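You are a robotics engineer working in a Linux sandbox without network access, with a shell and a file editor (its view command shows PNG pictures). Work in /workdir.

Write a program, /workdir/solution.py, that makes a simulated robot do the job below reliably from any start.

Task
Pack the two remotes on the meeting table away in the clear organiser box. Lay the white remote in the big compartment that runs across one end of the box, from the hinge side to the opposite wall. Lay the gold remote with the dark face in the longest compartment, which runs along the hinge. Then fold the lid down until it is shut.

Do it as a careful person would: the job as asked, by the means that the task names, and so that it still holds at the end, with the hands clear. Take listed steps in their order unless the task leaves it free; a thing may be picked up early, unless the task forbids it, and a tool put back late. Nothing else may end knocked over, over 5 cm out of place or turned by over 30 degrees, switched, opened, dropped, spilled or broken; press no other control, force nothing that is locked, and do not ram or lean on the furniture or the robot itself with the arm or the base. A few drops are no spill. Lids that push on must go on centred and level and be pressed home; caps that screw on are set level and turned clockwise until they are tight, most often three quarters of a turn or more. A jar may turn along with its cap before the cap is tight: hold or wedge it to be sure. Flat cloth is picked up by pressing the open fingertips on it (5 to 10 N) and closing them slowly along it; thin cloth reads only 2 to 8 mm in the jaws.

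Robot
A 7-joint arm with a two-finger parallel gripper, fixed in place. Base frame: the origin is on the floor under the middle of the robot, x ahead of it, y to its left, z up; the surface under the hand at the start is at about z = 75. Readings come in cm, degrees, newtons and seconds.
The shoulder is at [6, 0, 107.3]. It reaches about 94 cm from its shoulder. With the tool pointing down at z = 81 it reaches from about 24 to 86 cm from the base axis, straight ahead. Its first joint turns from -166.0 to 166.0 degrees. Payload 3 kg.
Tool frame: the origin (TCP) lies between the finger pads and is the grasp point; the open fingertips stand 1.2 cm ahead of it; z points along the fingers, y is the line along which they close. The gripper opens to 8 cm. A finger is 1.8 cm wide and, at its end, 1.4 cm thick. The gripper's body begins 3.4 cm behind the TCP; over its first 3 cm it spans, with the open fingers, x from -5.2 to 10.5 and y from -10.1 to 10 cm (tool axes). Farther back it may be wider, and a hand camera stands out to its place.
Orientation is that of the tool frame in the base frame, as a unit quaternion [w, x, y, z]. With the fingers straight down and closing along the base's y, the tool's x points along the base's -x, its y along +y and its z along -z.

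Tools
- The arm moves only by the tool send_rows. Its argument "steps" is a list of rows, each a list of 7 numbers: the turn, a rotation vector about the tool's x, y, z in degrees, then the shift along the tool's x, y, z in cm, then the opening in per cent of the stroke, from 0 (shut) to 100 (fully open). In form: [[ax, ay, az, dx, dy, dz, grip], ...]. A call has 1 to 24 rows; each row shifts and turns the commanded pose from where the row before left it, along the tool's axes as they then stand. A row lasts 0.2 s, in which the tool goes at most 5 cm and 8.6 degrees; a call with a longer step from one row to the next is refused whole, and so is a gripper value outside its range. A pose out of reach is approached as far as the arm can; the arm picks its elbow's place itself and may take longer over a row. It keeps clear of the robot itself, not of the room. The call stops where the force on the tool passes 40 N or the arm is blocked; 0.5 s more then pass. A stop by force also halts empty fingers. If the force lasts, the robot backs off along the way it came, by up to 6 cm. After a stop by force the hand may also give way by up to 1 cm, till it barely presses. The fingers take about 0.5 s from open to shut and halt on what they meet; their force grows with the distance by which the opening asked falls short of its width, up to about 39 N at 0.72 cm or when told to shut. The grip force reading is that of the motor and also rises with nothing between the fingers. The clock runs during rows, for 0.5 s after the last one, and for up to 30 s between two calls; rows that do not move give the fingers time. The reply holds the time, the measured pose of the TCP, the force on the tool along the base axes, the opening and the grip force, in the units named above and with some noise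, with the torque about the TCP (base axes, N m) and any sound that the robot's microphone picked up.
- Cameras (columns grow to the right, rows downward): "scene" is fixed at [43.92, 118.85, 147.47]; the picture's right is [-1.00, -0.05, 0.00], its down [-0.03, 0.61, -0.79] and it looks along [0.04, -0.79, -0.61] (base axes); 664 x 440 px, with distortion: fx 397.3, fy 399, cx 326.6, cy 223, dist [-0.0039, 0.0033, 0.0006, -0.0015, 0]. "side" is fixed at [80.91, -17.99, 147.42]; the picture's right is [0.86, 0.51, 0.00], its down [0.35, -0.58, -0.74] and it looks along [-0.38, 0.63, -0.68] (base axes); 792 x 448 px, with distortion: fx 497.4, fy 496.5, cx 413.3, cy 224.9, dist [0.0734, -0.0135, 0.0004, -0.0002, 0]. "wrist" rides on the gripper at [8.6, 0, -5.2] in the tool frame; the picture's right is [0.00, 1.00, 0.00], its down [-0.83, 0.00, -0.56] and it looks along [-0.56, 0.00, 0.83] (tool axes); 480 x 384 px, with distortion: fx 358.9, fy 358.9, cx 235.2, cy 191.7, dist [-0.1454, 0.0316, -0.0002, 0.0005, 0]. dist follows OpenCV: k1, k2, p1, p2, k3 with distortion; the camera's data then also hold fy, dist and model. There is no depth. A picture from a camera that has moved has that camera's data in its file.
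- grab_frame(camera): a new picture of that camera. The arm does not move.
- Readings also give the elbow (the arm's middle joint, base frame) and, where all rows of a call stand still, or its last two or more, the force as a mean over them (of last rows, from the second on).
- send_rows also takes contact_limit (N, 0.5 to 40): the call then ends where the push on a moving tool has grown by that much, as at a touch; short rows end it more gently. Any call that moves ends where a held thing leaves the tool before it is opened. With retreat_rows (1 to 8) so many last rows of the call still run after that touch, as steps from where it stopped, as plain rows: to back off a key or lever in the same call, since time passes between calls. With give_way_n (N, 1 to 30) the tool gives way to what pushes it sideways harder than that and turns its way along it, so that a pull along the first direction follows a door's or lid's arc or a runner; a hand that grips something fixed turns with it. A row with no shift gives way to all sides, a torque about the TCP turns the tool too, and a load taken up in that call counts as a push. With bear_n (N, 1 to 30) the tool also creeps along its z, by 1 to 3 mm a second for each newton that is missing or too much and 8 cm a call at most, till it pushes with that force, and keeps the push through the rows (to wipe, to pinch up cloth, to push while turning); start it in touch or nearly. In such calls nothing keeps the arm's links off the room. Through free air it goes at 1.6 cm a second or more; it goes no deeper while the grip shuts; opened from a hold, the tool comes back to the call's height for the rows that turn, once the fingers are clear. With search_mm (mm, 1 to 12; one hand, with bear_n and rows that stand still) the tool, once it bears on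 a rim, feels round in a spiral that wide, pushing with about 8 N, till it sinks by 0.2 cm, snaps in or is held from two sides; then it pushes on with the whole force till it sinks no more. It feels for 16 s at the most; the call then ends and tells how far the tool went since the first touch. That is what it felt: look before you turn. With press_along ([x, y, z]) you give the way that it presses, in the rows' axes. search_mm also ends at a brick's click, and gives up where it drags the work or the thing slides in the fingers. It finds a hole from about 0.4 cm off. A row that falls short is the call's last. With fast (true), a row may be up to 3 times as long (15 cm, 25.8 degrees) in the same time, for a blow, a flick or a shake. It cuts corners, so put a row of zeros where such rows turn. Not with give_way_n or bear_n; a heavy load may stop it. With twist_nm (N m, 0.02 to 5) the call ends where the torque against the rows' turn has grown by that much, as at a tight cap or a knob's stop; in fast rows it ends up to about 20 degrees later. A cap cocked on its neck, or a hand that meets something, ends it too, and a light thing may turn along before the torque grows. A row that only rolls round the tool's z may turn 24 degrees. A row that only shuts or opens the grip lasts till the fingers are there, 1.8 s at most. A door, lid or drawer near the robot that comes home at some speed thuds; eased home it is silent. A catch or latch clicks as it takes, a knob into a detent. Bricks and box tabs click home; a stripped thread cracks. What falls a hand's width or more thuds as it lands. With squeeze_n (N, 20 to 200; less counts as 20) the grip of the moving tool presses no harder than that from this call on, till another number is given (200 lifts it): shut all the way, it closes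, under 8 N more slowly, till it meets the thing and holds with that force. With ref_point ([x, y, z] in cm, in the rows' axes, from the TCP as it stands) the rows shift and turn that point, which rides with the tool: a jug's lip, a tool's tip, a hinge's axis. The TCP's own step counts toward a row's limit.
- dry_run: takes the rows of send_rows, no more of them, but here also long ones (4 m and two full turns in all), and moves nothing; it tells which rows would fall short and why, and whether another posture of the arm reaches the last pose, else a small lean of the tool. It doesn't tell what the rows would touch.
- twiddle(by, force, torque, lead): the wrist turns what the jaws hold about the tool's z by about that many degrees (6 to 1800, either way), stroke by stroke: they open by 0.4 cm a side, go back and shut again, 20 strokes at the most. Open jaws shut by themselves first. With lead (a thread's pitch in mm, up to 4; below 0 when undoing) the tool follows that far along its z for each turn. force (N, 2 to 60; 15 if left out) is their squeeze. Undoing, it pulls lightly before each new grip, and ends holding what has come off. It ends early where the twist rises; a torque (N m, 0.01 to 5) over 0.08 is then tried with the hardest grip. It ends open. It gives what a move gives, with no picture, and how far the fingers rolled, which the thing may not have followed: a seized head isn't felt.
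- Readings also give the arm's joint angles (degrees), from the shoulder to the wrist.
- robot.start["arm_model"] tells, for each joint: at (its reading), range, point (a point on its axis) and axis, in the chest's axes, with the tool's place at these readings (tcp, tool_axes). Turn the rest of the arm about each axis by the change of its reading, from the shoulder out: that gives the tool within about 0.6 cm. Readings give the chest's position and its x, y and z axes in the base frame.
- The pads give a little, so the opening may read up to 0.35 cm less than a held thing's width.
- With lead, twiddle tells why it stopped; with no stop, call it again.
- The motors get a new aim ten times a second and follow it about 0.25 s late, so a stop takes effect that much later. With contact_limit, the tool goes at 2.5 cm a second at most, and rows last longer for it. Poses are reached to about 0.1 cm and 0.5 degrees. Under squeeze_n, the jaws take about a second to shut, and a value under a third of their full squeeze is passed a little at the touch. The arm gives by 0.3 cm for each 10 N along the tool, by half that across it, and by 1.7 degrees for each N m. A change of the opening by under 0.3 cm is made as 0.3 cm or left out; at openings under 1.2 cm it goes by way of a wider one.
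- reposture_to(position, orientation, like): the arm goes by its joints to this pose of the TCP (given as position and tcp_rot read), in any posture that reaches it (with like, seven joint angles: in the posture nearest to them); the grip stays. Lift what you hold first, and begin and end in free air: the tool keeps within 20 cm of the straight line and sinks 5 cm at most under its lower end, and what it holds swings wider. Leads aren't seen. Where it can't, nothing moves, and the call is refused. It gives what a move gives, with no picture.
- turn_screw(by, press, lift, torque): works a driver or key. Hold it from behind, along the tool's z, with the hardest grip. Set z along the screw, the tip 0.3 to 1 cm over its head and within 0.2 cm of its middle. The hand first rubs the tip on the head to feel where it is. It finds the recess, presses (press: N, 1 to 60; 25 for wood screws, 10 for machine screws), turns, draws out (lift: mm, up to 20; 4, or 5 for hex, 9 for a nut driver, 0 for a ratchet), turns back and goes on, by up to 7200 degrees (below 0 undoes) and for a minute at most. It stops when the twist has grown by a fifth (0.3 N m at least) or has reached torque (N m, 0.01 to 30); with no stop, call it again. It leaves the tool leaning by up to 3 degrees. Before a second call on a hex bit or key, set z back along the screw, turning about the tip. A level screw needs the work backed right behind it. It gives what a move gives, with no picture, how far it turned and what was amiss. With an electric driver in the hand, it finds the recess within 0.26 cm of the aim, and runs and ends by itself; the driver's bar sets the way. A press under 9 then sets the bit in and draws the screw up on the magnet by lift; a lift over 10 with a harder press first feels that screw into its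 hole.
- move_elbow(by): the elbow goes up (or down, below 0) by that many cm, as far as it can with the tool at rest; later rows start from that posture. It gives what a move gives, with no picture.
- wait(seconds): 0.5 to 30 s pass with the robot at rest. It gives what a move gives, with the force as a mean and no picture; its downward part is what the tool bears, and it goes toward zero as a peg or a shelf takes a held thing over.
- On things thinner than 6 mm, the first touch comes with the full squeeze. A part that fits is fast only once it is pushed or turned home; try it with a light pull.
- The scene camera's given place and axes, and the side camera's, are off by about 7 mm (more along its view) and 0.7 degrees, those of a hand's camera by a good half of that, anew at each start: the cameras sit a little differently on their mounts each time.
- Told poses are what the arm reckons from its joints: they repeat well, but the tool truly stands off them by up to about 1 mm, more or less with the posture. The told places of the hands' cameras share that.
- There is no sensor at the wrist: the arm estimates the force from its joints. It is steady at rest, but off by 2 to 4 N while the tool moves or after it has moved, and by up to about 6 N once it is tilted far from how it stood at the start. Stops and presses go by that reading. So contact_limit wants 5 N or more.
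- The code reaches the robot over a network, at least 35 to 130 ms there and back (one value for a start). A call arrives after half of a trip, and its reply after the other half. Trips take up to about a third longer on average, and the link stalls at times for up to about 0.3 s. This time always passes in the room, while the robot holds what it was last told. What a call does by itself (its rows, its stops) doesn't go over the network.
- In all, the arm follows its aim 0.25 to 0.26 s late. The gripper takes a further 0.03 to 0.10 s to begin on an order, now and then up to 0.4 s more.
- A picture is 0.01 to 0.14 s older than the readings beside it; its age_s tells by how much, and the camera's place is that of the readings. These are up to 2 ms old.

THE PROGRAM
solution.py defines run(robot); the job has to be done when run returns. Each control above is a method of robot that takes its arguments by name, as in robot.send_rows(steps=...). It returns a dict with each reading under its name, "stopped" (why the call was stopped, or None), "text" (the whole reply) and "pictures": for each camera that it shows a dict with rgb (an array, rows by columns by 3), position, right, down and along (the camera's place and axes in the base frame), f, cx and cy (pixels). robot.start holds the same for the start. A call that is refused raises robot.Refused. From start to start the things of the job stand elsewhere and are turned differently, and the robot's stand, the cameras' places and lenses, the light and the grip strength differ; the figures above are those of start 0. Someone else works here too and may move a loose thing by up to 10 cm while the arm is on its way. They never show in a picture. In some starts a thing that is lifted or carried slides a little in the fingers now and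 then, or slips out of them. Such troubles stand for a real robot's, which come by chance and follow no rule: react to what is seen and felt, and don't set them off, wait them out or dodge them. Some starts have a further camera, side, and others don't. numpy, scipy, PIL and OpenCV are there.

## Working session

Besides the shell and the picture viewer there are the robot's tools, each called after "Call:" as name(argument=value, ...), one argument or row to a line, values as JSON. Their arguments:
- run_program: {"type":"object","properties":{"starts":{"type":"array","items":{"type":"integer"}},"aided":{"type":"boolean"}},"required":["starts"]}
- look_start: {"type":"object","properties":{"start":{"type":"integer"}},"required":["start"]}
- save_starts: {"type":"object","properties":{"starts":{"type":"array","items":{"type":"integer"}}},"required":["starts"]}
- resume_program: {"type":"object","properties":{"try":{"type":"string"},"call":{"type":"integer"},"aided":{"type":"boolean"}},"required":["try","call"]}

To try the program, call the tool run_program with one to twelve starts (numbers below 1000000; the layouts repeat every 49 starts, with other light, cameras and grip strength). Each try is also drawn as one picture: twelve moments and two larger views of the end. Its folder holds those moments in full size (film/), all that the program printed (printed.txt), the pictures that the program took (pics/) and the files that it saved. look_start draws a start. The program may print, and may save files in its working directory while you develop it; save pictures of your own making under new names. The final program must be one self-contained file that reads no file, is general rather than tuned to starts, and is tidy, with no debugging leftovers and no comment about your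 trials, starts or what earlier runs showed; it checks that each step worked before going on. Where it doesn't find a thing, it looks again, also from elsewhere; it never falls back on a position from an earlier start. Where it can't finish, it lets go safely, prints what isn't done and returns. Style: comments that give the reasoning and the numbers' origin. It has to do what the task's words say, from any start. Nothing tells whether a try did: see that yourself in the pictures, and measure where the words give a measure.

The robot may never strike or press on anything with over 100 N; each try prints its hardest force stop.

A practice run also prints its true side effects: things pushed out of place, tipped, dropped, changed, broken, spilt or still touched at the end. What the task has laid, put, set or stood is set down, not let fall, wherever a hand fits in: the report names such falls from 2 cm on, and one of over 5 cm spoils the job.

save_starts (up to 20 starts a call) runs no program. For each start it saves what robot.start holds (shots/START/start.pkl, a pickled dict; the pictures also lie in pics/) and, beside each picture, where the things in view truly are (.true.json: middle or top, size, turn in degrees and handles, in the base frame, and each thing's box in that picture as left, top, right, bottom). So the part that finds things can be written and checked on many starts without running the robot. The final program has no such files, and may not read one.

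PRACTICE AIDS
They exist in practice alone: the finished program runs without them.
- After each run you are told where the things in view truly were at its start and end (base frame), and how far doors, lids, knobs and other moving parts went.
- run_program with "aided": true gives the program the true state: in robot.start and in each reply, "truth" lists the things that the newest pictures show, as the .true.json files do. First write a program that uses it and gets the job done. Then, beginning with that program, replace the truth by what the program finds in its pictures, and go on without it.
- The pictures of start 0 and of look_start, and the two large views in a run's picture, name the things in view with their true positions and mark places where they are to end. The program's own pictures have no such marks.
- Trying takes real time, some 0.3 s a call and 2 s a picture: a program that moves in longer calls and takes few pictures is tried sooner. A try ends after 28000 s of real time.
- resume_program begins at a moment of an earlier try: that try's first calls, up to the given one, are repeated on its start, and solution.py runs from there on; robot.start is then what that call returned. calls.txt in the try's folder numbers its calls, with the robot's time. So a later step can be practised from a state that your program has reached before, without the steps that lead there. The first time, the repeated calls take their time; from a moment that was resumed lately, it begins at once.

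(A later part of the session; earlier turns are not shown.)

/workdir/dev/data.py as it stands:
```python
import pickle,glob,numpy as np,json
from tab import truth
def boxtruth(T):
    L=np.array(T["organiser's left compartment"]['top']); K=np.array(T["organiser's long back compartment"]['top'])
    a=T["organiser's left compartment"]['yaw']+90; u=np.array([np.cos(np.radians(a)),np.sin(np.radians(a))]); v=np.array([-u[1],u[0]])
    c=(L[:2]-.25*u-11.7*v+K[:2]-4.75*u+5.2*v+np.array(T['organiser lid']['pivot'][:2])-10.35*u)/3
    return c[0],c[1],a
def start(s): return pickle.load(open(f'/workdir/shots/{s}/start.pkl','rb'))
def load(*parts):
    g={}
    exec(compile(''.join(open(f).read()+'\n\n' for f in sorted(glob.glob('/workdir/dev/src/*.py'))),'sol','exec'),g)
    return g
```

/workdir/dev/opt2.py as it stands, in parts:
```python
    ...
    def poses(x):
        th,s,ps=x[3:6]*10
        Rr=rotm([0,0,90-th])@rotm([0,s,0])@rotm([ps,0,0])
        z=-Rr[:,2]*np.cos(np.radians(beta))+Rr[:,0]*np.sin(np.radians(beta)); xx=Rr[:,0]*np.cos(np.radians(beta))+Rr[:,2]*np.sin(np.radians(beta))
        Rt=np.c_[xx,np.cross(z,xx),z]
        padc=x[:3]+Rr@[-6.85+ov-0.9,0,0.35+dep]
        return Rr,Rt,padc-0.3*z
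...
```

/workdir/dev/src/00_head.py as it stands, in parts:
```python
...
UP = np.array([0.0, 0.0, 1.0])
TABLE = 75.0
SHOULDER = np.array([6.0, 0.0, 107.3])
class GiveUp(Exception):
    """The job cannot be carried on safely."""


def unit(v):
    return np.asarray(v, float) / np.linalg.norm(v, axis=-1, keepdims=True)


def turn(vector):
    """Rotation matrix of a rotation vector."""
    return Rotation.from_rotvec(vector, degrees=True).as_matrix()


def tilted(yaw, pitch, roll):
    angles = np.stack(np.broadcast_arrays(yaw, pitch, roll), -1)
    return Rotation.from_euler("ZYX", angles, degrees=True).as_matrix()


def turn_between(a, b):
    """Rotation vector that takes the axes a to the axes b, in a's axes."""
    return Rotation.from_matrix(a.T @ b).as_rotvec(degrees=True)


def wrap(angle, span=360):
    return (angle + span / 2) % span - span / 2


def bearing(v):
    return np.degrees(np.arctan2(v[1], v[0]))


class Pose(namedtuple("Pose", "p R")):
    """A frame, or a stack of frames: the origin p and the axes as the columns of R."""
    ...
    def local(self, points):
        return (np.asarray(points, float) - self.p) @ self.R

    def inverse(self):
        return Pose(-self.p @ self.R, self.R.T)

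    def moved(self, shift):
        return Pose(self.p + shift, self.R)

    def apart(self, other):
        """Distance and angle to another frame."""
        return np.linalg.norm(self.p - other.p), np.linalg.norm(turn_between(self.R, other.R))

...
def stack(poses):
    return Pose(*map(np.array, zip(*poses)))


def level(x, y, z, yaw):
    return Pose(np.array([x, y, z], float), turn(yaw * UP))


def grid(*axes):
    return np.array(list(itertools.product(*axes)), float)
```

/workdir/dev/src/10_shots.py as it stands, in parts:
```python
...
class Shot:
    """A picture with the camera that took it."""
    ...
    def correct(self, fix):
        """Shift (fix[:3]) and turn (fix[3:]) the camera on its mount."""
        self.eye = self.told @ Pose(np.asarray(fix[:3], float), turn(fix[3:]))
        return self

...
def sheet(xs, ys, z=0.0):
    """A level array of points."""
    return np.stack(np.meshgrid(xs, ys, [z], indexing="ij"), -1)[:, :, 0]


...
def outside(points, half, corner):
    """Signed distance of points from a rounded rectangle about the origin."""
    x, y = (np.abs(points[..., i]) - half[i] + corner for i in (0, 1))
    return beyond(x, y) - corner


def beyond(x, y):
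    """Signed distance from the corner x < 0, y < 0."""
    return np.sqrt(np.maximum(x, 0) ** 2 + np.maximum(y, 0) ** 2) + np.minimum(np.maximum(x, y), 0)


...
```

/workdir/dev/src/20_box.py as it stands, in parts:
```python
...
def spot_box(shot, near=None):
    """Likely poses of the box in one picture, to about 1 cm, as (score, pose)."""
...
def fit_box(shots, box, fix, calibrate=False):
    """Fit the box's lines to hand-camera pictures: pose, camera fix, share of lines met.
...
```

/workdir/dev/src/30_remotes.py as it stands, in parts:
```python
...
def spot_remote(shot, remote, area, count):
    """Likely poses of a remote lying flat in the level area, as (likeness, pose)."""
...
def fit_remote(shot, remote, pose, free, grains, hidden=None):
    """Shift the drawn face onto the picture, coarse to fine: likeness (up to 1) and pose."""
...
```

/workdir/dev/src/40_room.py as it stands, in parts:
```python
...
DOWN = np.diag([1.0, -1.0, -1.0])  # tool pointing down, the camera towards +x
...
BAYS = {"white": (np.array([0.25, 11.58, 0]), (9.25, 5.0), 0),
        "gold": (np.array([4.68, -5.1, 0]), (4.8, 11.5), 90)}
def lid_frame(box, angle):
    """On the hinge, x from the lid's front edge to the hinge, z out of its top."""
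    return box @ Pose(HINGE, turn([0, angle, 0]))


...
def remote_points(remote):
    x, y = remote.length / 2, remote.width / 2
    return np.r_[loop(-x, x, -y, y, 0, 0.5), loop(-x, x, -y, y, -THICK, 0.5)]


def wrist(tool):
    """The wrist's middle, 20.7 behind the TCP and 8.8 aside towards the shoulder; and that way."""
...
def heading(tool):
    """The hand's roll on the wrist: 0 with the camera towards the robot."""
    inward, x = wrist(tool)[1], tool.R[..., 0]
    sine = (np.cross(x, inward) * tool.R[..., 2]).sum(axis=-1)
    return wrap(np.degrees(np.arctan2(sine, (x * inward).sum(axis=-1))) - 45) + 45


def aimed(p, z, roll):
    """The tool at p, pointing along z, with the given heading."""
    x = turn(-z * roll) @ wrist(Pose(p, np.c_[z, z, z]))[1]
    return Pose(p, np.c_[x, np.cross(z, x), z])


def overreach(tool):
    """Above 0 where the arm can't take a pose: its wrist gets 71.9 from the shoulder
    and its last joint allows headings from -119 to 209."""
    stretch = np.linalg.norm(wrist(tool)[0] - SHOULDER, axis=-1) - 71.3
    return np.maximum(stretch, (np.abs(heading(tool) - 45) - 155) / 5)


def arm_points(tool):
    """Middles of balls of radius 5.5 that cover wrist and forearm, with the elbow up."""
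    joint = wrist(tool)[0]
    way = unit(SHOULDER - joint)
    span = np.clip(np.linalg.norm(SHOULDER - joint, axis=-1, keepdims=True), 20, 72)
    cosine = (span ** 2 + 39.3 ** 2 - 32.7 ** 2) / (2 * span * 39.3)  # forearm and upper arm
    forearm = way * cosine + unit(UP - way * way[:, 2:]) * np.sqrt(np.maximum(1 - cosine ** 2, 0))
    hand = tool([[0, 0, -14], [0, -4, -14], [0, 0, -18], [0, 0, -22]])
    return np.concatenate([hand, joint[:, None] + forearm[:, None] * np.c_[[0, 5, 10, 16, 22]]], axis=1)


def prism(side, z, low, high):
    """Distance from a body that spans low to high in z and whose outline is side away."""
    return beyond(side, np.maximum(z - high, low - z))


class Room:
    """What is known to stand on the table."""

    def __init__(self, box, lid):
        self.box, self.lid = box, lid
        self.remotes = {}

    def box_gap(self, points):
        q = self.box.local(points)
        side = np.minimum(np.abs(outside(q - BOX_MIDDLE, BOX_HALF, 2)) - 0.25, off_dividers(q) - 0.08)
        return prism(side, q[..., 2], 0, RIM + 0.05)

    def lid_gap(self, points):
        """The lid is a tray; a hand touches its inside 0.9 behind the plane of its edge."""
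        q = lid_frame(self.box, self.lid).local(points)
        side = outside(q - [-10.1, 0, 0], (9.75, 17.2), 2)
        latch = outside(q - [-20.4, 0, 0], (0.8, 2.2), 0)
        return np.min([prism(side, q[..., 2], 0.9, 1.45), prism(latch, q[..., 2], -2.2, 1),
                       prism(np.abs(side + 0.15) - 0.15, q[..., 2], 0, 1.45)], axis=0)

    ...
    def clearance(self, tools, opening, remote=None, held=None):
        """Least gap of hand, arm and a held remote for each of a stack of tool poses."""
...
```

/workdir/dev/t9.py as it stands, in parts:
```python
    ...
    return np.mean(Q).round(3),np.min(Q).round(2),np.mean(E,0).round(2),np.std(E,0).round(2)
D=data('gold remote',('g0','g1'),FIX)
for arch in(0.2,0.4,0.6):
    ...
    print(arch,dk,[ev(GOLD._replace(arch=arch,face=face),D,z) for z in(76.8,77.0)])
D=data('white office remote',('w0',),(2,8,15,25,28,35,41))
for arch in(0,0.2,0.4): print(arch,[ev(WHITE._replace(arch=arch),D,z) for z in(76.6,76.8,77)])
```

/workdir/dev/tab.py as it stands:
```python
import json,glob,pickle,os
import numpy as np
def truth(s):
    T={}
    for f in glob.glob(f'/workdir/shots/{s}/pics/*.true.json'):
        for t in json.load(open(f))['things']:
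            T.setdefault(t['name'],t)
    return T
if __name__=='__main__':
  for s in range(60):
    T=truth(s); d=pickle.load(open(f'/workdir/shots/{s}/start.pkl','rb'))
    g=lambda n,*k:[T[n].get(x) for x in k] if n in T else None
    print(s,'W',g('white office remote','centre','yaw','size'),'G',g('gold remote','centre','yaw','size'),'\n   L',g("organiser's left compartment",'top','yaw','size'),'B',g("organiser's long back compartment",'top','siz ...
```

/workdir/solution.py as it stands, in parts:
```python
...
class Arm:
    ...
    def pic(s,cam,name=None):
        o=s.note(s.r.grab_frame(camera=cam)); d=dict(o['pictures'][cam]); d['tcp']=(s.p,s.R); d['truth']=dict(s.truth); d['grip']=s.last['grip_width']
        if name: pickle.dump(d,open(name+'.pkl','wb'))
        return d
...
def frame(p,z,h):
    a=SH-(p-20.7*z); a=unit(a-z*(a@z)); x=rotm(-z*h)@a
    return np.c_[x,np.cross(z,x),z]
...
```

```bash
cd /workdir/dev; python3 - <<'E'
s=open('src/40_room.py').read()
a=s.index('def overreach'); b=s.index('def arm_points')
s=s[:a]+'''def stretch(tool):
    return np.linalg.norm(wrist(tool)[0] - SHOULDER, axis=-1)


def overreach(tool):
    """Above 0 where the arm can't take a pose.  By its joint ranges the wrist gets from
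    20 to 71.9 from the shoulder, and the heading from -119 to 209."""
    span = stretch(tool)
    return np.max([span - 71.4, 21 - span, (np.abs(heading(tool) - 45) - 155) / 5], axis=0)


def within_reach(tool):
    """The same pose, shifted level towards or away from the shoulder as far as needed."""
    outward = unit((tool.p - SHOULDER) * [1, 1, 0])
    for _ in range(5):
        tool = tool.moved(outward * (np.clip(stretch(tool), 23, 71) - stretch(tool)))
    return tool


'''+s[b:]
s=s.replace('''    """What is known to stand on the table."""

''','''    """What is known to stand on the table."""

    lid_top = 1.45

''').replace('prism(side, q[..., 2], 0.9, 1.45), prism(latch','prism(side, q[..., 2], 0.9, self.lid_top), prism(latch')
s+='''

class Bay(Room):
    """The room made solid around one compartment and behind the lid, so that a search
    for a pose in it always feels which way is out."""

    lid_top = 40

    def __init__(self, room, remote):
        super().__init__(room.box, room.lid)
        self.middle, self.half, _ = BAYS[remote.name]

    def box_gap(self, points):
        q = self.box.local(points)
        return beyond(-outside(q - self.middle, self.half, 0.5), q[..., 2] - RIM - 0.05)
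'''
open('src/40_room.py','w').write(s)
E
cat > src/50_plan.py <<'E'
# ---------------------------------------------------------------- plans

SAFE = 0.3  # least gap: the box is known to about 0.15, the tool to 0.1
RELEASE = 0.5  # how much wider than a remote the fingers open inside the box
HIGH = 107.0  # a TCP height that passes over the standing lid, whose latch is at 102

Grip = namedtuple("Grip", "tool opening along bite")


def blend(a, b, t):
    """A pose between two others; the hand rolls the way that its last joint allows."""
    roll = heading(a) + t * (heading(b) - heading(a))
    return aimed(a.p + t * (b.p - a.p), unit(a.R[:, 2] + t * (b.R[:, 2] - a.R[:, 2])), roll)


def fill(poses, step, swing):
    """The way through poses in steps of at most that length and about that turn."""
    way = []
    for a, b in zip(poses, poses[1:]):
        length, angle = a.apart(b)
        count = max(1, int(np.ceil(max(length / step, max(angle, abs(heading(b) - heading(a))) / swing))))
        way += [blend(a, b, (i + 1) / count) for i in range(count)]
    return way


def plan_route(room, start, end, opening, remote=None, held=None):
    """The lowest clear way between two poses: straight, by a point before the box, or over it."""
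    def at_least(tool, z):
        return within_reach(tool.moved(UP * (z - tool.p[2]))) if tool.p[2] < z - 0.1 else tool

    ends = room.clearance(stack([start, end]), opening, remote, held).min()
    for z in (0, max(start.p[2], end.p[2]), 90, 96, HIGH, HIGH + 6):
        a, b = at_least(start, z), at_least(end, z)
        middle = blend(a, b, 0.5)
        vias = [room.box([u, v, middle.p[2]]) for u, v in ((-10, 12), (-18, 0), (-8, 27), (-20, 22))]
        vias.sort(key=lambda p: np.linalg.norm(p - middle.p))
        for via in [[]] + [[aimed(p, middle.R[:, 2], heading(middle))] for p in vias]:
            way = [start, a, *via, b, end]
            steps = stack(fill(way, 0.7, 4))
            if (overreach(steps).max() < max(overreach(start), 0) + 0.3
                    and room.clearance(steps, opening, remote, held).min() >= min(1.0, ends - 0.1)):
                return [pose for last, pose in zip(way, way[1:]) if pose is not last]
    return None


def plan_grips(room, remote, pose):
    """Clear grips across a remote's width that are in reach, the surest first.

    A grip near an end leaves the other end free to go into the box first.  Pitching the
    tool gains reach; a slight roll or a shallow bite lifts the hand over the box's rim.
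    """
    end = remote.length / 2 - 1.25  # the pads just fit between here and the rounded corners
    along, pitch, roll, flip, depth = grid(
        np.array([-1, -0.75, -0.5, 0, 0.5, 0.75, 1]) * end, [0, -10, 10, -20, 20, -28, 28, -35, 35],
        [0, -3, 3, -6, 6, -9, 9], [0, 180], [1.4, 1.15, 0.9, 0.7]).T
    R = tilted(0, pitch, roll) @ tilted(flip, 0, 0) @ DOWN
    tips = (grid([-0.9, 0.9], [-remote.width / 2, remote.width / 2], [1.2]) @ np.swapaxes(R, 1, 2))[..., 2]
    p = np.c_[along - 0.6 * R[:, 0, 2], 0 * along, -depth - tips.min(axis=1)]
    bite = depth - remote.width * np.abs(R[:, 2, 1])  # of the higher finger
    tools = pose @ Pose(p, R)
    unseen = R[:, 0, 0] * along > 0  # the camera looks at the short end and misses a slide
    cost = (3 * (1.4 - bite) + 0.02 * np.abs(pitch) + 0.03 * np.abs(roll) + 0.5 * unseen
            + 0.2 * np.maximum(overreach(tools) + 3, 0) + 0.002 * np.abs(heading(tools) - 45))
    usable = np.flatnonzero((overreach(tools) < 0) & (bite > 0.45))
    found = []
    for play, risk in ((2.0, 0), (1.1, 0.3), (RELEASE + 0.1, 1.0)):
        if usable.size:
            gap = room.clearance(Pose(tools.p[usable], tools.R[usable]), remote.width + play, remote)
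            found += [(cost[i] + risk, Grip(Pose(tools.p[i], tools.R[i]), remote.width + play, along[i] / end,
                                            bite[i])) for i in usable[gap >= SAFE - 0.05]]
            usable = usable[gap < SAFE - 0.05]
    return found


def settled(held):
    """A remote's pose in the tool's frame once the pads have squared and centred it."""
    x, y = unit(held.R[:, 0] * [1, 0, 1]), np.array([0, np.sign(held.R[1, 1]), 0])
    return Pose(held.p * [1, 0, 1], np.c_[x, y, np.cross(x, y)])


def plan_layings(room, remote, held):
    """Tool poses that lay a held remote into its compartment, the lowest first.

    The fingers' roots barely fit between the walls, and the hand is too wide to stand
    upright beside the lid.  So the remote goes in aslant, its free end on the floor.
    """
    bay, body = Bay(room, remote), remote_points(remote)
    direction = BAYS[remote.name][2]
    slack = bay.half - np.roll([remote.length / 2 + 1.2, remote.width / 2], direction // 90)

    def judge(x, way):
        u, v, yaw, slope, roll = x
        R = tilted(direction + way + yaw, slope, roll)
        z = FLOOR + 0.1 - (body @ np.swapaxes(R, 1, 2))[..., 2].min(axis=1)
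        laid = room.box @ Pose(bay.middle + np.c_[u, v, z], R)
        tools = laid @ held.inverse()
        gap = np.minimum(bay.clearance(tools, remote.width + RELEASE), bay.gap(laid(body)).min(axis=1) - 0.3)
        height = laid([[0, 0, -THICK / 2]])[:, 0, 2] - FLOOR - THICK / 2
        return height, np.maximum(SAFE - gap, overreach(tools) + 0.5), tools

    def cost(x, way):
        height, lack, _ = judge(x, way)
        return height + 0.02 * np.abs(x[2]) + 0.02 * np.abs(x[4]) + 20 * np.maximum(lack, 0)

    found = []
    for way in (0, 180):
        x = differential_evolution(cost, [(-s, s) for s in slack] + [(-12, 12), (-36, 36), (-38, 38)], (way,),
                                   maxiter=80, tol=0.005, seed=0, polish=False, vectorized=True,
                                   updating="deferred").x
        height, lack, tools = judge(x[:, None], way)
        if lack[0] < 0.03 and height[0] < 4.3:
            found.append((height[0], Pose(tools.p[0], tools.R[0])))
    return sorted(found, key=lambda laying: laying[0])
E
cat > t11.py <<'E'
import time,sys
from data import *
G=load(); globals().update(G)
np.set_printoptions(suppress=True,linewidth=200)
def job(s):
    T=truth(s); x,y,a=boxtruth(T); room=Room(level(x,y,0,a),86); o=f'{s:2d}'
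    for rem,nm in((WHITE,'white office remote'),(GOLD,'gold remote')): room.remotes[rem.name]=level(*T[nm]['centre'][:2],76.8,T[nm]['yaw']+90)
    for rem in(WHITE,GOLD):
        t=time.time(); pose=room.remotes[rem.name]; room.lid=86; gs=plan_grips(room,rem,pose); tag=''
        if not gs: room.lid=0; gs=plan_grips(room,rem,pose); tag='SHUT'; room.lid=86
        if not gs: o+=' | NONE'; continue
        good=[(c+(1-abs(g.along))*.8,g) for c,g in gs if g.bite>=1.1 and abs(g.along)>=(0.5 if rem is WHITE else 1)]
        if not good: tag+=' STAGE'
        c,g=min(good or gs,key=lambda x:x[0]); R=pose.R.T@g.tool.R
        o+=f' | {tag} n {len(gs)} a {g.along:.2f} bite {g.bite:.2f} open {g.opening:.1f} pitch {np.degrees(np.arcsin(R[0,2])):.0f} roll {np.degrees(np.arcsin(R[2,1])):.0f} {"unseen" if R[0,0]*g.along>0 else ""} str {stretch(g.tool):.1f} h {heading(g.tool):.0f}'
        if good:
            L=plan_layings(room,rem,settled(g.tool.inverse()@pose)); o+=' lay '+str([(round(h,1),int(heading(p))) for h,p in L]).replace('np.float64','')
        o+=f' {time.time()-t:.0f}s'
    return o
from multiprocessing import Pool
with Pool(2) as P:
    for o in P.imap(job,range(49)): print(o)
E
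export OMP_NUM_THREADS=1 OPENBLAS_NUM_THREADS=1; time python3 t11.py
```

```text
 0 |  n 198 a -1.00 bite 1.40 open 6.9 pitch 10 roll 0 unseen str 68.9 h 34 lay [((1.3), -46)] 1s |  n 1721 a -1.00 bite 1.40 open 6.7 pitch 0 roll 0  str 31.6 h 97 lay [((4.0), 49)] 2s
 1 |  n 698 a 1.00 bite 1.40 open 6.9 pitch 0 roll 0  str 67.8 h 172 lay [((1.4), -39), ((1.4), 140)] 2s |  n 1391 a 1.00 bite 1.40 open 6.7 pitch 0 roll 0  str 33.0 h 8 lay [((4.0), 59)] 2s
 2 |  n 428 a 1.00 bite 1.40 open 6.9 pitch -20 roll -0  str 67.6 h 133 lay [((1.3), 133), ((3.6), -38)] 1s |  n 1357 a 1.00 bite 1.40 open 6.7 pitch 0 roll 0  str 31.8 h 7 lay [((4.0), 59)] 2s
 3 |  STAGE n 12 a 1.00 bite 0.65 open 6.9 pitch -10 roll 3  str 69.4 h 130 0s |  n 2017 a 1.00 bite 1.40 open 6.7 pitch 0 roll 0  str 60.6 h 2 lay [((4.0), 52)] 2s
 4 |  n 814 a 1.00 bite 1.40 open 6.9 pitch 0 roll 0  str 67.0 h 169 lay [((1.4), -39), ((1.4), 140)] 1s |  n 1840 a -1.00 bite 1.40 open 6.7 pitch 0 roll 0  str 53.4 h -30 lay [((4.0), 56)] 2s
 5 |  n 1073 a 1.00 bite 1.40 open 6.9 pitch 0 roll 0  str 68.9 h 17 lay [((1.4), -36), ((1.4), 142)] 1s |  n 622 a -1.00 bite 1.40 open 6.7 pitch 0 roll 0 unseen str 41.1 h 19 lay [((3.9), 59), ((4.2), -106)] 2s
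 6 |  n 1568 a -1.00 bite 1.40 open 6.9 pitch 0 roll 0  str 66.9 h 99 lay [((1.4), 140), ((1.4), -38)] 2s |  n 277 a -1.00 bite 1.40 open 6.7 pitch 20 roll 0  str 48.8 h 32 lay [((3.8), -100), ((3.8), 38)] 2s
 7 |  n 303 a 1.00 bite 1.40 open 6.9 pitch -20 roll -0  str 67.8 h 161 lay [((1.3), 126), ((3.6), -44)] 1s |  n 1929 a -1.00 bite 1.40 open 6.7 pitch 0 roll 0  str 24.6 h 87 lay [((4.0), 45)] 2s
 8 |  n 436 a -1.00 bite 1.40 open 6.9 pitch 20 roll 0  str 68.2 h 123 lay [((1.3), 130), ((3.6), -41)] 1s |  n 877 a 1.00 bite 1.40 open 6.7 pitch 0 roll 0  str 24.9 h 1 lay [((4.0), 55)] 2s
 9 |  n 1176 a -1.00 bite 1.40 open 6.9 pitch 0 roll 0  str 68.4 h 103 lay [((1.4), 178), ((1.4), -1)] 2s |  n 1706 a -1.00 bite 1.40 open 6.7 pitch 0 roll 0  str 31.9 h 121 lay [((3.9), -74), ((4.0), 110)] 2s
10 |  n 913 a 1.00 bite 1.40 open 6.9 pitch 0 roll 0  str 63.3 h 189 lay [((1.4), -39), ((1.4), 140)] 2s |  n 1230 a 1.00 bite 1.40 open 6.7 pitch 0 roll 0  str 43.8 h 176 lay [((4.0), 59)] 3s
11 |  n 719 a -1.00 bite 1.40 open 6.9 pitch 0 roll 0 unseen str 67.9 h 66 lay [((1.4), 17)] 2s |  n 978 a -1.00 bite 1.40 open 6.7 pitch 0 roll 0  str 36.6 h 106 lay [((3.9), -48), ((4.0), 126)] 2s
12 |  n 704 a -1.00 bite 1.40 open 6.9 pitch 0 roll 0  str 69.0 h 144 lay [((1.4), 168), ((1.4), -11)] 2s |  n 786 a -1.00 bite 1.40 open 6.7 pitch 0 roll 0  str 40.5 h 43 lay [((3.9), -87), ((4.0), 100)] 2s
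13 |  n 986 a 1.00 bite 1.40 open 6.9 pitch 0 roll 0  str 66.1 h 138 lay [((1.4), -36), ((1.5), 143)] 1s |  n 1875 a -1.00 bite 1.40 open 6.7 pitch 0 roll 0  str 42.1 h 98 lay [((4.0), 63), ((4.3), -107)] 2s
14 |  n 638 a -1.00 bite 1.40 open 6.9 pitch -10 roll 0  str 69.1 h 44 lay [((1.5), 147), ((1.5), -37)] 1s |  n 1535 a -1.00 bite 1.40 open 6.7 pitch 0 roll 0  str 50.4 h 18 lay [((4.0), 66), ((4.2), -107)] 2s
15 |  n 1071 a 1.00 bite 1.40 open 6.9 pitch 20 roll 0  str 67.2 h 14 lay [((1.6), 44)] 1s |  n 2100 a -1.00 bite 1.40 open 6.7 pitch 0 roll 0  str 55.7 h -26 lay [((4.0), -27), ((4.0), 138)] 2s
16 | NONE |  n 281 a -1.00 bite 1.40 open 6.7 pitch 0 roll 0  str 48.5 h 55 lay [((4.0), 49)] 2s
17 | NONE |  n 1495 a 1.00 bite 1.40 open 6.7 pitch 0 roll 0  str 31.1 h 55 lay [((4.0), 52)] 2s
18 |  n 580 a -1.00 bite 1.40 open 6.9 pitch 28 roll 0  str 68.4 h -97 lay [((1.4), 133)] 1s |  n 1587 a -1.00 bite 1.40 open 6.7 pitch 0 roll 0  str 27.7 h 72 lay [((4.0), 63), ((4.3), -107)] 2s
19 |  n 274 a 1.00 bite 1.40 open 6.9 pitch -28 roll -0  str 67.7 h 149 lay [((1.4), 129)] 1s | NONE
20 | SHUT STAGE n 6 a -1.00 bite 0.65 open 6.9 pitch 10 roll 6  str 71.1 h 199 0s |  n 1776 a -1.00 bite 1.40 open 6.7 pitch 0 roll 0  str 49.9 h 133 lay [((4.0), 56)] 2s
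21 |  n 193 a -1.00 bite 1.40 open 6.9 pitch 20 roll 0 unseen str 68.1 h 23 lay [((1.3), -50)] 1s |  STAGE n 65 a 1.00 bite 0.90 open 6.7 pitch -0 roll -3  str 36.9 h 54 1s
22 |  n 1162 a -1.00 bite 1.40 open 6.9 pitch 0 roll 0  str 61.6 h 160 lay [((1.4), 140), ((1.4), -38)] 2s |  n 1529 a -1.00 bite 1.40 open 6.7 pitch 0 roll 0  str 44.2 h 132 lay [((4.0), 56)] 2s
23 |  n 1513 a -1.00 bite 1.40 open 6.9 pitch 0 roll 0  str 56.4 h 69 lay [((1.4), 197), ((1.4), 17)] 2s |  n 2100 a 1.00 bite 1.40 open 6.7 pitch 0 roll 0  str 32.6 h 103 lay [((4.0), 125), ((4.0), -57)] 2s
24 | NONE |  n 1849 a -1.00 bite 1.40 open 6.7 pitch 0 roll 0  str 44.1 h 121 lay [((4.0), 56)] 2s
25 |  n 378 a 1.00 bite 1.40 open 6.9 pitch 0 roll 0  str 57.4 h 134 lay [((1.4), -37), ((1.4), 141)] 2s |  n 1121 a -1.00 bite 1.40 open 6.7 pitch 0 roll 0  str 27.7 h 46 lay [((4.0), 58)] 1s
26 |  n 1840 a 1.00 bite 1.40 open 6.9 pitch 0 roll 0  str 65.4 h 79 lay [((1.4), -42), ((1.5), 137)] 2s |  n 370 a -1.00 bite 1.40 open 6.7 pitch 0 roll 0 unseen str 34.2 h 19 lay [((3.9), 54), ((4.2), -107)] 2s
27 |  n 272 a 1.00 bite 1.40 open 6.9 pitch -20 roll -0  str 68.8 h 182 lay [((1.3), 140), ((3.6), -32)] 1s |  n 497 a -1.00 bite 1.40 open 6.7 pitch 0 roll 0 unseen str 35.1 h 61 lay [((3.9), 63), ((4.0), -106)] 2s
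28 |  n 1902 a -1.00 bite 1.40 open 6.9 pitch 0 roll 0  str 57.8 h 107 lay [((1.4), 148), ((1.4), -30)] 2s |  n 1393 a 1.00 bite 1.40 open 6.7 pitch 0 roll 0  str 30.7 h 4 lay [((3.9), -106), ((4.0), 72)] 2s
29 |  n 245 a 1.00 bite 1.40 open 6.9 pitch 0 roll 0  str 54.3 h 25 lay [((1.4), -42), ((1.5), 137)] 2s |  n 1201 a 1.00 bite 1.40 open 6.7 pitch 0 roll 0  str 32.3 h 84 lay [((4.0), 55)] 2s
30 |  n 683 a 1.00 bite 1.40 open 6.9 pitch 10 roll 0  str 67.3 h 30 lay [((1.5), 141), ((1.5), -43)] 1s |  n 1701 a -1.00 bite 1.40 open 6.7 pitch 0 roll 0  str 46.2 h -20 lay [((4.0), 56)] 2s
31 |  n 1516 a -1.00 bite 1.40 open 6.9 pitch 0 roll 0  str 61.1 h 125 lay [((1.4), 151), ((1.4), -28)] 2s |  n 1830 a -1.00 bite 1.40 open 6.7 pitch 0 roll 0  str 28.4 h 79 lay [((3.9), -106), ((4.0), 77)] 2s
32 |  n 1430 a -1.00 bite 1.40 open 6.9 pitch 0 roll 0  str 58.1 h 154 lay [((1.4), 143), ((1.4), -35)] 2s |  n 651 a -1.00 bite 1.40 open 6.7 pitch 0 roll 0  str 36.1 h 74 lay [((4.0), 63), ((4.3), -107)] 2s
33 |  n 1048 a -1.00 bite 1.40 open 6.9 pitch 0 roll 0  str 67.6 h 116 lay [((1.4), 34), ((4.2), 197)] 2s |  n 1497 a -1.00 bite 1.40 open 6.7 pitch 0 roll 0  str 37.9 h 65 lay [((4.0), -27), ((4.0), 138)] 2s
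34 |  n 1551 a -1.00 bite 1.40 open 6.9 pitch 0 roll 0  str 65.6 h 71 lay [((1.4), 183), ((1.4), 3)] 2s |  n 1508 a -1.00 bite 1.40 open 6.7 pitch 0 roll 0  str 49.5 h -47 lay [((3.9), -65), ((4.0), 117)] 2s
35 |  n 212 a 1.00 bite 1.40 open 6.9 pitch -28 roll -0  str 69.0 h 180 lay [((1.4), 126)] 1s |  n 1360 a -1.00 bite 1.40 open 6.7 pitch 0 roll 0  str 35.5 h 47 lay [((4.0), 49)] 2s
36 | NONE |  n 1007 a 1.00 bite 1.40 open 6.7 pitch 20 roll 0  str 33.2 h 54 lay [((4.2), 106)] 1s
37 |  n 1438 a 1.00 bite 1.40 open 6.9 pitch 0 roll 0  str 43.2 h 101 lay [((1.4), -36), ((1.5), 143)] 2s |  n 1096 a -1.00 bite 1.40 open 6.7 pitch 0 roll 0  str 34.3 h 34 lay [((4.0), 63), ((4.3), -107)] 1s
38 |  n 521 a 1.00 bite 1.40 open 6.9 pitch 0 roll 0 unseen str 65.5 h 47 lay [((1.4), -40)] 1s |  n 748 a 1.00 bite 1.40 open 6.7 pitch 0 roll 0 unseen str 31.6 h 34 lay [((3.9), 57), ((4.2), -107)] 1s
39 |  n 418 a 1.00 bite 1.40 open 6.9 pitch 0 roll 0 unseen str 67.3 h 27 lay [((1.4), -39)] 1s |  n 1369 a -1.00 bite 1.40 open 6.7 pitch 0 roll 0  str 30.3 h 59 lay [((4.0), 56)] 2s
40 |  n 1655 a -1.00 bite 1.40 open 6.9 pitch 0 roll 0  str 51.4 h 93 lay [((1.4), 140), ((1.4), -38)] 2s |  n 1062 a 1.00 bite 1.40 open 6.7 pitch 0 roll 0  str 43.5 h 30 lay [((4.0), 59)] 1s
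41 |  n 1720 a 1.00 bite 1.40 open 6.9 pitch 0 roll 0  str 60.7 h 114 lay [((1.4), 178), ((1.4), -2)] 2s |  n 2100 a -1.00 bite 1.40 open 6.7 pitch 0 roll 0  str 42.3 h 97 lay [((3.9), -76), ((4.0), 107)] 2s
42 |  n 1166 a 1.00 bite 1.40 open 6.9 pitch 0 roll 0  str 65.8 h 66 lay [((1.4), 25), ((1.6), 197)] 2s |  n 480 a 1.00 bite 1.40 open 6.7 pitch -10 roll -0  str 62.4 h -30 lay [((3.7), 125), ((3.7), -25)] 2s
43 |  n 1856 a 1.00 bite 1.40 open 6.9 pitch 0 roll 0  str 57.6 h -28 lay [((1.4), -39), ((1.4), 140)] 2s |  n 846 a 1.00 bite 1.40 open 6.7 pitch 0 roll 0  str 43.9 h 68 lay [((4.0), 59)] 2s
44 |  n 481 a -1.00 bite 1.40 open 6.9 pitch 0 roll 0 unseen str 66.5 h 21 lay [((1.4), -40)] 1s |  n 831 a -1.00 bite 1.40 open 6.7 pitch 0 roll 0  str 57.3 h 42 lay [((4.0), 56)] 2s
45 |  STAGE n 36 a -1.00 bite 0.65 open 6.9 pitch 10 roll -6  str 70.9 h 98 0s |  n 1632 a -1.00 bite 1.40 open 6.7 pitch 0 roll 0  str 35.3 h -9 lay [((4.0), 49)] 2s
46 | NONE |  n 1984 a 1.00 bite 1.40 open 6.7 pitch 0 roll 0  str 25.1 h 91 lay [((4.0), 59)] 2s
47 |  n 1866 a -1.00 bite 1.40 open 6.9 pitch 0 roll 0  str 58.9 h 81 lay [((1.4), 188), ((1.4), 8)] 2s |  n 1625 a 1.00 bite 1.40 open 6.7 pitch 0 roll 0  str 40.3 h 185 lay [((4.0), 119), ((4.0), -62)] 2s
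48 |  n 1564 a 1.00 bite 1.40 open 6.9 pitch 0 roll 0  str 63.8 h 79 lay [((1.4), -42), ((1.4), 136)] 2s |  n 1372 a -1.00 bite 1.40 open 6.7 pitch 0 roll 0  str 40.1 h 50 lay [((4.0), 49)] 1s
real	1m19.968s
user	2m23.123s
sys	0m6.957s
```

```bash
cd /workdir/dev; python3 - <<'E'
s=open('src/00_head.py').read()
s=s.replace('''    """The job cannot be carried on safely."""
''','''    """The job cannot be carried on safely."""


class Mishap(Exception):
    """A step went wrong in a way that a new look and a new plan may mend."""
''')
open('src/00_head.py','w').write(s)
s=open('src/50_plan.py').read()
s+='''

def fork(box, angle, v, side, depth=1.2, back=0.0):
    """The tool with the lid's front edge between its open fingers, resting on the lower one.

    The tool leans 10 degrees at the standing lid and 42 at the shut one: enough for the
    lower finger to carry the edge, and little enough for the housing to clear the table.
    """
    R = box.R @ tilted(0, -np.interp(angle, [0, STANDING], [42, 10]), 0) @ tilted(90 * side, 0, 0) @ DOWN
    edge = lid_frame(box, angle)([-LID_LENGTH, v, 0])
    return Pose(edge + (FORK_GAP / 2 - back) * side * R[:, 1] + (depth - 1.2) * R[:, 2], R)
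'''
s=s.replace('''
Grip = namedtuple''','''FORK_GAP = 4.4  # leaves 1.45 to either side of the lid's 1.5 deep edge

Grip = namedtuple''')
open('src/50_plan.py','w').write(s)
E
cat > src/60_arm.py <<'E'
# ---------------------------------------------------------------- the arm

class Arm:
    """Moves through poses given in the base frame."""

    def __init__(self, robot):
        self.robot = robot
        self.reading = robot.start
        self.order = 100.0  # the opening last asked for, in per cent

    @property
    def tool(self):
        w, x, y, z = self.reading["tcp_rot"]
        return Pose(np.array(self.reading["position"], float), Rotation.from_quat([x, y, z, w]).as_matrix())

    @property
    def opening(self):
        return self.reading["grip_width"]

    def rows(self, way):
        return [[*map(float, np.r_[turn_between(a.R, b.R), a.local(b.p)]), self.order]
                for a, b in zip([self.tool] + way, way)]

    def can(self, poses):
        """Whether the arm itself reaches all along the way through poses."""
        for step in (8, 12, 20, 40, 400):
            way = fill([self.tool] + poses, step, min(step * 4, 100))
            if len(way) <= 24:
                break
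        try:
            return "would fall short" not in self.robot.dry_run(steps=self.rows(way[:24]))["text"]
        except self.robot.Refused:
            return False

    def send(self, rows, **options):
        """False if the rows ended at a touch that contact_limit was waiting for."""
        self.reading = self.robot.send_rows(steps=rows, **options)
        why = self.reading["stopped"]
        if why and "as much as was asked" not in why:
            raise Mishap(why)
        return not why

    def move(self, poses, step=3.0, exact=True, **options):
        """Go through poses in rows of step cm; False if a touch ended the move."""
        way = fill([self.tool] + poses, step, 6.0)
        for first in range(0, len(way), 22):
            part = way[first:first + 22]
            if not self.send(self.rows(fill([self.tool, part[0]], 4, 7)[:3] + part[1:]), **options):
                return False
            miss, twist = self.tool.apart(part[-1])
            if exact and (miss > 1 or twist > 4):
                raise Mishap("the arm fell short of its way")
        return True

    def feel(self, poses, step=0.5):
        """Move slowly and stop at a touch; the force reading is off by up to 4 N in motion."""
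        return self.move(poses, step, contact_limit=7)

    def open(self, width, rows=1):
        self.order = float(np.clip(width / 8 * 100, 0, 100))
        self.send([[0, 0, 0, 0, 0, 0, self.order]] * rows)

    def shot(self, camera):
        return Shot(self.robot.grab_frame(camera=camera)["pictures"][camera])
E
cat > src/70_job.py <<'E'
# ---------------------------------------------------------------- the job

FACE = TABLE + THICK


class Job:
    def __init__(self, robot):
        self.arm = Arm(robot)
        self.fixed = [name for name in robot.start["pictures"] if name != "wrist"]
        self.fix = np.zeros(6)  # the hand camera's true seat on its mount
        self.offsets = {}  # how far each fixed camera sees things from where they are
        self.room = None
        self.load = None  # the remote in the fingers and its pose in the tool's frame
        self.done = []

    # ------------------------------------------------------------ moving and looking

    def route(self, start, end, opening, load=None):
        return plan_route(self.room, start, end, opening, *(load or ()))

    def go(self, end):
        """Take the hand, and what it holds, to a pose by a clear way."""
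        way = self.route(self.arm.tool, end, self.arm.opening, self.load)
        if way is None:
            raise Mishap("there is no clear way for the hand")
        self.arm.move(way, 3.0 if self.load else 4.0)

    def look(self):
        return self.arm.shot("wrist").correct(self.fix)

    def fixed_shots(self):
        for name in self.fixed:
            shot = self.arm.shot(name)
            shot.eye = shot.eye.moved(-self.offsets.get(name, np.zeros(3)))
            yield name, shot

    @staticmethod
    def view(target, roll, back=8):
        """A pose above the lid's height whose camera has the target well in view."""
        tool = aimed(np.array([*target[:2], HIGH]), -UP, roll)
        return within_reach(tool.moved(back * tool.R[:, 0]))

    def box_view(self, box, swing=0):
        """The camera stays before the lid, which would hide the box."""
        toward = wrap(bearing(SHOULDER - box.p) - box.yaw - 180)
        return self.view(box([-1, 0, 0]), np.clip(toward + swing, -88, 88) - toward, 12)

    def overhead(self, end):
        """A move above everything on the table, for when the box's place is not known."""
        start = self.arm.tool
        self.arm.move([within_reach(start.moved(UP * max(HIGH - start.p[2], 0))), end], 4.0)

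    # ------------------------------------------------------------ the box

    def survey(self):
        """Find the box roughly, then exactly from three sides, which calibrates the hand camera."""
        seen = {name: spot_box(self.arm.shot(name)) for name in self.fixed}
        guesses = [pose for _, pose in sorted(sum(seen.values(), []), key=lambda guess: -guess[0])]
        sweep = [level(0, 0, 0, yaw) @ level(62, 0, 0, 0) for yaw in (0, 30, -30, 60, -60, 90, -90)]
        for guess in guesses[:3] + sweep:
            if not 35 < np.linalg.norm((guess.p - SHOULDER)[:2]) < 90:
                continue
            self.overhead(self.box_view(guess))
            shots = [self.look()]
            box, _, met = fit_box(shots, spot_box(shots[0], guess)[0][1], self.fix, calibrate=True)
            if met < 0.45:
                continue
            for swing in (-80, 80):
                self.overhead(self.box_view(box, swing))
                shots.append(self.look())
            box, fix, met = fit_box(shots, box, self.fix, calibrate=True)
            if met > 0.5:
                self.room, self.fix = Room(box, STANDING), fix
                for name, guesses in seen.items():
                    close = [pose.p - box.p for _, pose in guesses if np.all(np.less(pose.apart(box), (6, 6)))]
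                    self.offsets[name] = close[0] if close else np.zeros(3)
                return
        raise GiveUp("the box was not found")

    def refit_box(self, shot):
        """Follow the light box, which any touch may have shifted."""
        for guess in (lambda: self.room.box, lambda: spot_box(shot, self.room.box)[0][1]):
            box, _, met = fit_box([shot], guess(), self.fix)
            if met > 0.5:
                self.room.box = box
                return True
        return False

    # ------------------------------------------------------------ finding a remote

    def sightings(self, remote):
        """Where the fixed cameras suggest that a remote lies, as (likeness, pose)."""
        xs, ys = self.room.box.p[:2, None] + np.arange(-65, 65, 0.25)
        found = [fit for _, shot in self.fixed_shots() for fit in spot_remote(shot, remote, sheet(xs, ys, FACE), 4)
                 if 15 < np.linalg.norm((fit[1].p - SHOULDER)[:2]) < 105]
        found.sort(key=lambda fit: -fit[0])
        return [fit for i, fit in enumerate(found) if all(fit[1].apart(other)[0] > 6 for _, other in found[:i])]

    def recognise(self, shot, remote, near):
        """The remote's pose if this hand-camera picture shows it clearly."""
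        xs, ys = near[:2, None] + np.arange(-26, 26, 0.2)
        likeness, pose = spot_remote(shot, remote, sheet(xs, ys, FACE), 3)[0]
        return pose if likeness > 0.62 else None

    def find(self, remote):
        for _, guess in self.sightings(remote)[:4]:
            for roll in (0, 70):
                self.go(self.view(guess.p, roll))
                pose = self.recognise(self.look(), remote, guess.p)
                if pose is not None:
                    return pose
        raise GiveUp(f"the {remote.name} remote was not found")

    def at_home(self, remote, pose):
        middle, half, _ = BAYS[remote.name]
        corners = self.room.box.local(pose(remote_points(remote)))
        return outside(corners - middle, half, 0).max() < 0.6 and corners[:, 2].max() < RIM - 1

    # ------------------------------------------------------------ moving a remote

    def choose(self, remote, pose):
        """A grip and a laying that the arm can carry out."""
        least = 0.5 if remote is WHITE else 1
        grips = [(cost + 1 - abs(grip.along), grip) for cost, grip in plan_grips(self.room, remote, pose)
                 if grip.bite > 1.1 and abs(grip.along) >= least]
        for _, grip in sorted(grips, key=lambda entry: entry[0])[:12]:
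            above = self.above(grip.tool, 9)
            held = settled(grip.tool.inverse() @ pose)
            reach = self.route(self.arm.tool, above, grip.opening)
            if reach is None or not self.arm.can(reach + [grip.tool]):
                continue
            for _, laying in plan_layings(self.room, remote, held)[:2]:
                carry = self.route(self.above(grip.tool, 6.5), self.over(laying), remote.width, (remote, held))
                if carry is not None and self.arm.can(reach + [grip.tool] + carry + [laying]):
                    return grip, laying
        return None

    @staticmethod
    def above(tool, height):
        return within_reach(tool.moved(height * UP))

    def over(self, laying):
        """The remote clear of the rim, on a way in that runs parallel to the leaning lid."""
        return laying.moved(self.room.box.R @ [-0.5, 0, 6.5])

    def take(self, remote, pose, grip):
        """Grip the remote, after a last close look in case it has been moved."""
        arm = self.arm
        arm.open(grip.opening)
        self.go(self.above(grip.tool, 9))
        likeness, seen = fit_remote(self.look(), remote, pose, FLAT, (0.3, 0.1))
        shift, twist = seen.apart(pose)
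        print('close look', likeness, shift, twist)
        if likeness < 0.5 or shift > 0.8 or twist > 3:
            raise Mishap(f"the {remote.name} remote is no longer where it was")
        tool = seen @ pose.inverse() @ grip.tool
        arm.move([tool.moved(3 * UP)], 2.0)
        if not arm.feel([tool]):
            raise Mishap("the fingers met something on their way down")
        arm.open(0)
        if abs(arm.opening - remote.width + 0.1) > 0.35:
            raise Mishap(f"the fingers did not close squarely on the {remote.name} remote")
        self.load = remote, settled(tool.inverse() @ seen)
        del self.room.remotes[remote.name]

    def in_hand(self):
        remote, held = self.load
        tool = self.arm.tool
        likeness, pose = fit_remote(self.look(), remote, tool @ held, GRIPPED, (0.3, 0.1))
        return likeness, tool.inverse() @ pose

    def lay(self, laying):
        arm, (remote, held) = self.arm, self.load
        first = self.in_hand()
        arm.move([self.above(arm.tool, 6.5)], 1.5)
        self.go(self.over(laying))
        now = self.in_hand()
        print('in hand', first[0], now[0], held.local(first[1].p), first[1].local(now[1].p), turn_between(first[1].R, now[1].R))
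        if not arm.feel([laying]):
            print('touch', arm.tool.p - laying.p)
        arm.open(remote.width + RELEASE, rows=3)
        self.load = None
        arm.move([self.over(laying)], 1.0)
        arm.open(8)

    def pack(self, remote):
        for _ in range(6):
            try:
                pose = self.room.remotes[remote.name] = self.find(remote)
                plan = self.choose(remote, pose)
                if plan is None:
                    raise GiveUp("no plan")
                self.take(remote, pose, plan[0])
                self.lay(plan[1])
                self.go(self.box_view(self.room.box))
                shot = self.look()
                self.refit_box(shot)
                pose = self.recognise(shot, remote, self.room.box.p)
                print('home', pose is not None and self.at_home(remote, pose))
                return
            except Mishap as mishap:
                print(mishap)
                self.load = None
                self.arm.open(7)
                self.arm.move([self.above(self.arm.tool, 8)])

    # ------------------------------------------------------------ the lid

    def shut_lid(self):
        arm, box = self.arm, self.room.box
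        arm.open(FORK_GAP)
        for v, side in itertools.product((9, -9, 12, -12), (-1, 1)):
            enter = fork(box, STANDING, v, side, back=1.45)
            down = [fork(box, angle, v, side) for angle in np.linspace(82, 5, 12)]
            off = [fork(box, angle, v, side, depth) for angle, depth in ((3, 0.75), (0, 0), (-1, -0.4), (-1, -1))]
            before = enter.moved(-6 * enter.R[:, 2])
            if overreach(stack([before] + down + off)).max() > -1:
                continue
            way = self.route(arm.tool, before, FORK_GAP)
            if way is None or not arm.can(way + [enter] + down[::3] + off[-1:]):
                continue
            arm.move(way)
            arm.move([enter], 1.5)
            arm.move(down, 1.0)
            arm.move(off, 0.25)
            arm.move([off[-1].moved(-5 * off[-1].R[:, 2] + 3 * UP)], 2.0)
            self.room.lid = 0.0
            return
        raise GiveUp("the lid is out of reach")


def run(robot):
    job = Job(robot)
    try:
        job.survey()
        for remote in (WHITE, GOLD):
            job.room.remotes[remote.name] = job.sightings(remote)[0][1]
        for remote in (WHITE, GOLD):
            job.pack(remote)
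        job.shut_lid()
        job.go(job.box_view(job.room.box))
    except (GiveUp, Mishap) as why:
        print("Not done:", why)
E
cat > tail.py <<'E'


# ---- development wrapper
import pickle, time, traceback
_run = run
np.set_printoptions(precision=2, suppress=True, linewidth=200)
class Spy:
    def __init__(s, robot):
        s.r = robot; s.start = robot.start; s.Refused = robot.Refused; s.n = 0; s.last = robot.start; s.T = {}; s.note(robot.start); s.prev = ''
    def note(s, o):
        tr = o.get('truth')
        if tr:
            for t in (tr['things'] if isinstance(tr, dict) and 'things' in tr else tr): s.T[t['name']] = t
    def __getattr__(s, name):
        def call(**kw):
            o = getattr(s.r, name)(**kw); s.n += 1; s.note(o)
            who = '<'.join(f.name for f in traceback.extract_stack()[-2:1:-1] if f.name not in ('send', 'run', '<module>', '_run'))[:60]
            if name == 'grab_frame':
                d = dict(o['pictures'][kw['camera']]); d['reading'] = {k: v for k, v in s.last.items() if k not in ('pictures', 'truth')}; d['truth'] = dict(s.T); d['who'] = who
                pickle.dump(d, open(f"p{s.n:03d}_{kw['camera']}.pkl", 'wb'))
                print(f"#{s.n} pic {kw['camera']} {who}")
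            elif name == 'dry_run':
                print(f"#{s.n} dry {o['text'][:160]}")
            else:
                s.last = o
                print(f"#{s.n} t{o.get('t')} {who} n{len(kw.get('steps', []))} p{o['position']} F{o['ft_force']} w{o['grip_width']} q{np.round(o['joint angles']).astype(int).tolist()} {o['stopped'] or ''}", {k: o[k] for k in o if 'sound' in k or 'hear' in k} or '')
                if s.T:
                    L = s.T.get('organiser lid', {}); line = f"     lid {L.get('now')} {L.get('pivot')}" + ''.join(f" | {s.T[k]['centre']} {s.T[k].get('yaw')} {s.T[k].get('tilt')}" for k in ('white office remote', 'gold remote') if k in s.T)
                    if line != s.prev: print(line)
                    s.prev = line
            return o
        return call
def _wrap(name):
    f = getattr(Job, name)
    def g(self, *a, **k):
        t = time.time(); r = f(self, *a, **k)
        print(f'== {name} box {self.room.box.p[:2]} {self.room.box.yaw:.2f} fix {self.fix} {time.time() - t:.1f}s', r if name == 'refit_box' else '')
        return r
    setattr(Job, name, g)
for _n in ('survey', 'refit_box'): _wrap(_n)
def run(robot):
    _run(Spy(robot))
E
cat > build.sh <<'E'
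#!/bin/bash
cd /workdir/dev; python3 - "$@" <<'P'
import glob,sys
s='\n\n'.join(open(f).read().rstrip('\n')+'\n' for f in sorted(glob.glob('src/*.py')))
if sys.argv[1:]!=['final']: s+=open('tail.py').read()+''.join(open(f).read() for f in sys.argv[1:])
compile(s,'s','exec'); open('../solution.py','w').write(s); print(s.count('\n'),'lines')
P
E
chmod +x build.sh; ./build.sh; python3 - <<'E'
from data import *
G=load(); globals().update(G)
b=level(58.4,31,0,0)
for side in(1,-1):
  for a in(86,0):
    f=fork(b,a,9,side); print(side,a,b.local(f.p).round(2),f.R[:,2].round(2),f.R[:,0].round(2),f.R[:,1].round(2),heading(f))
for sw in(-80,0,80):
    v=Job.box_view(Job,b,sw); print(b.local(v.p).round(1),v.R[:,0].round(2),heading(v))
E
```

```text
1027 lines
1 86 [ 11.13   9.   100.48] [ 0.17  0.   -0.98] [0. 1. 0.] [ 0.98 -0.    0.17] -123.09009224111128
1 0 [-7.87  9.   81.77] [ 0.67  0.   -0.74] [0. 1. 0.] [ 0.74 -0.    0.67] 201.81917223597281
-1 86 [ 11.13   9.   100.48] [ 0.17  0.   -0.98] [ 0. -1.  0.] [-0.98 -0.   -0.17] 56.90990775888878
-1 0 [-7.87  9.   81.77] [ 0.67  0.   -0.74] [ 0. -1.  0.] [-0.74 -0.   -0.67] 21.819172235972815
[ -8.9   9.  107. ] [-0.66  0.75  0.  ] -91.52799698452424
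[-11.3  -6.2 107. ] [-0.86 -0.52  0.  ] 0.0
[ -1.3 -12.  107. ] [-0.03 -1.    0.  ] 68.07951697512962
```

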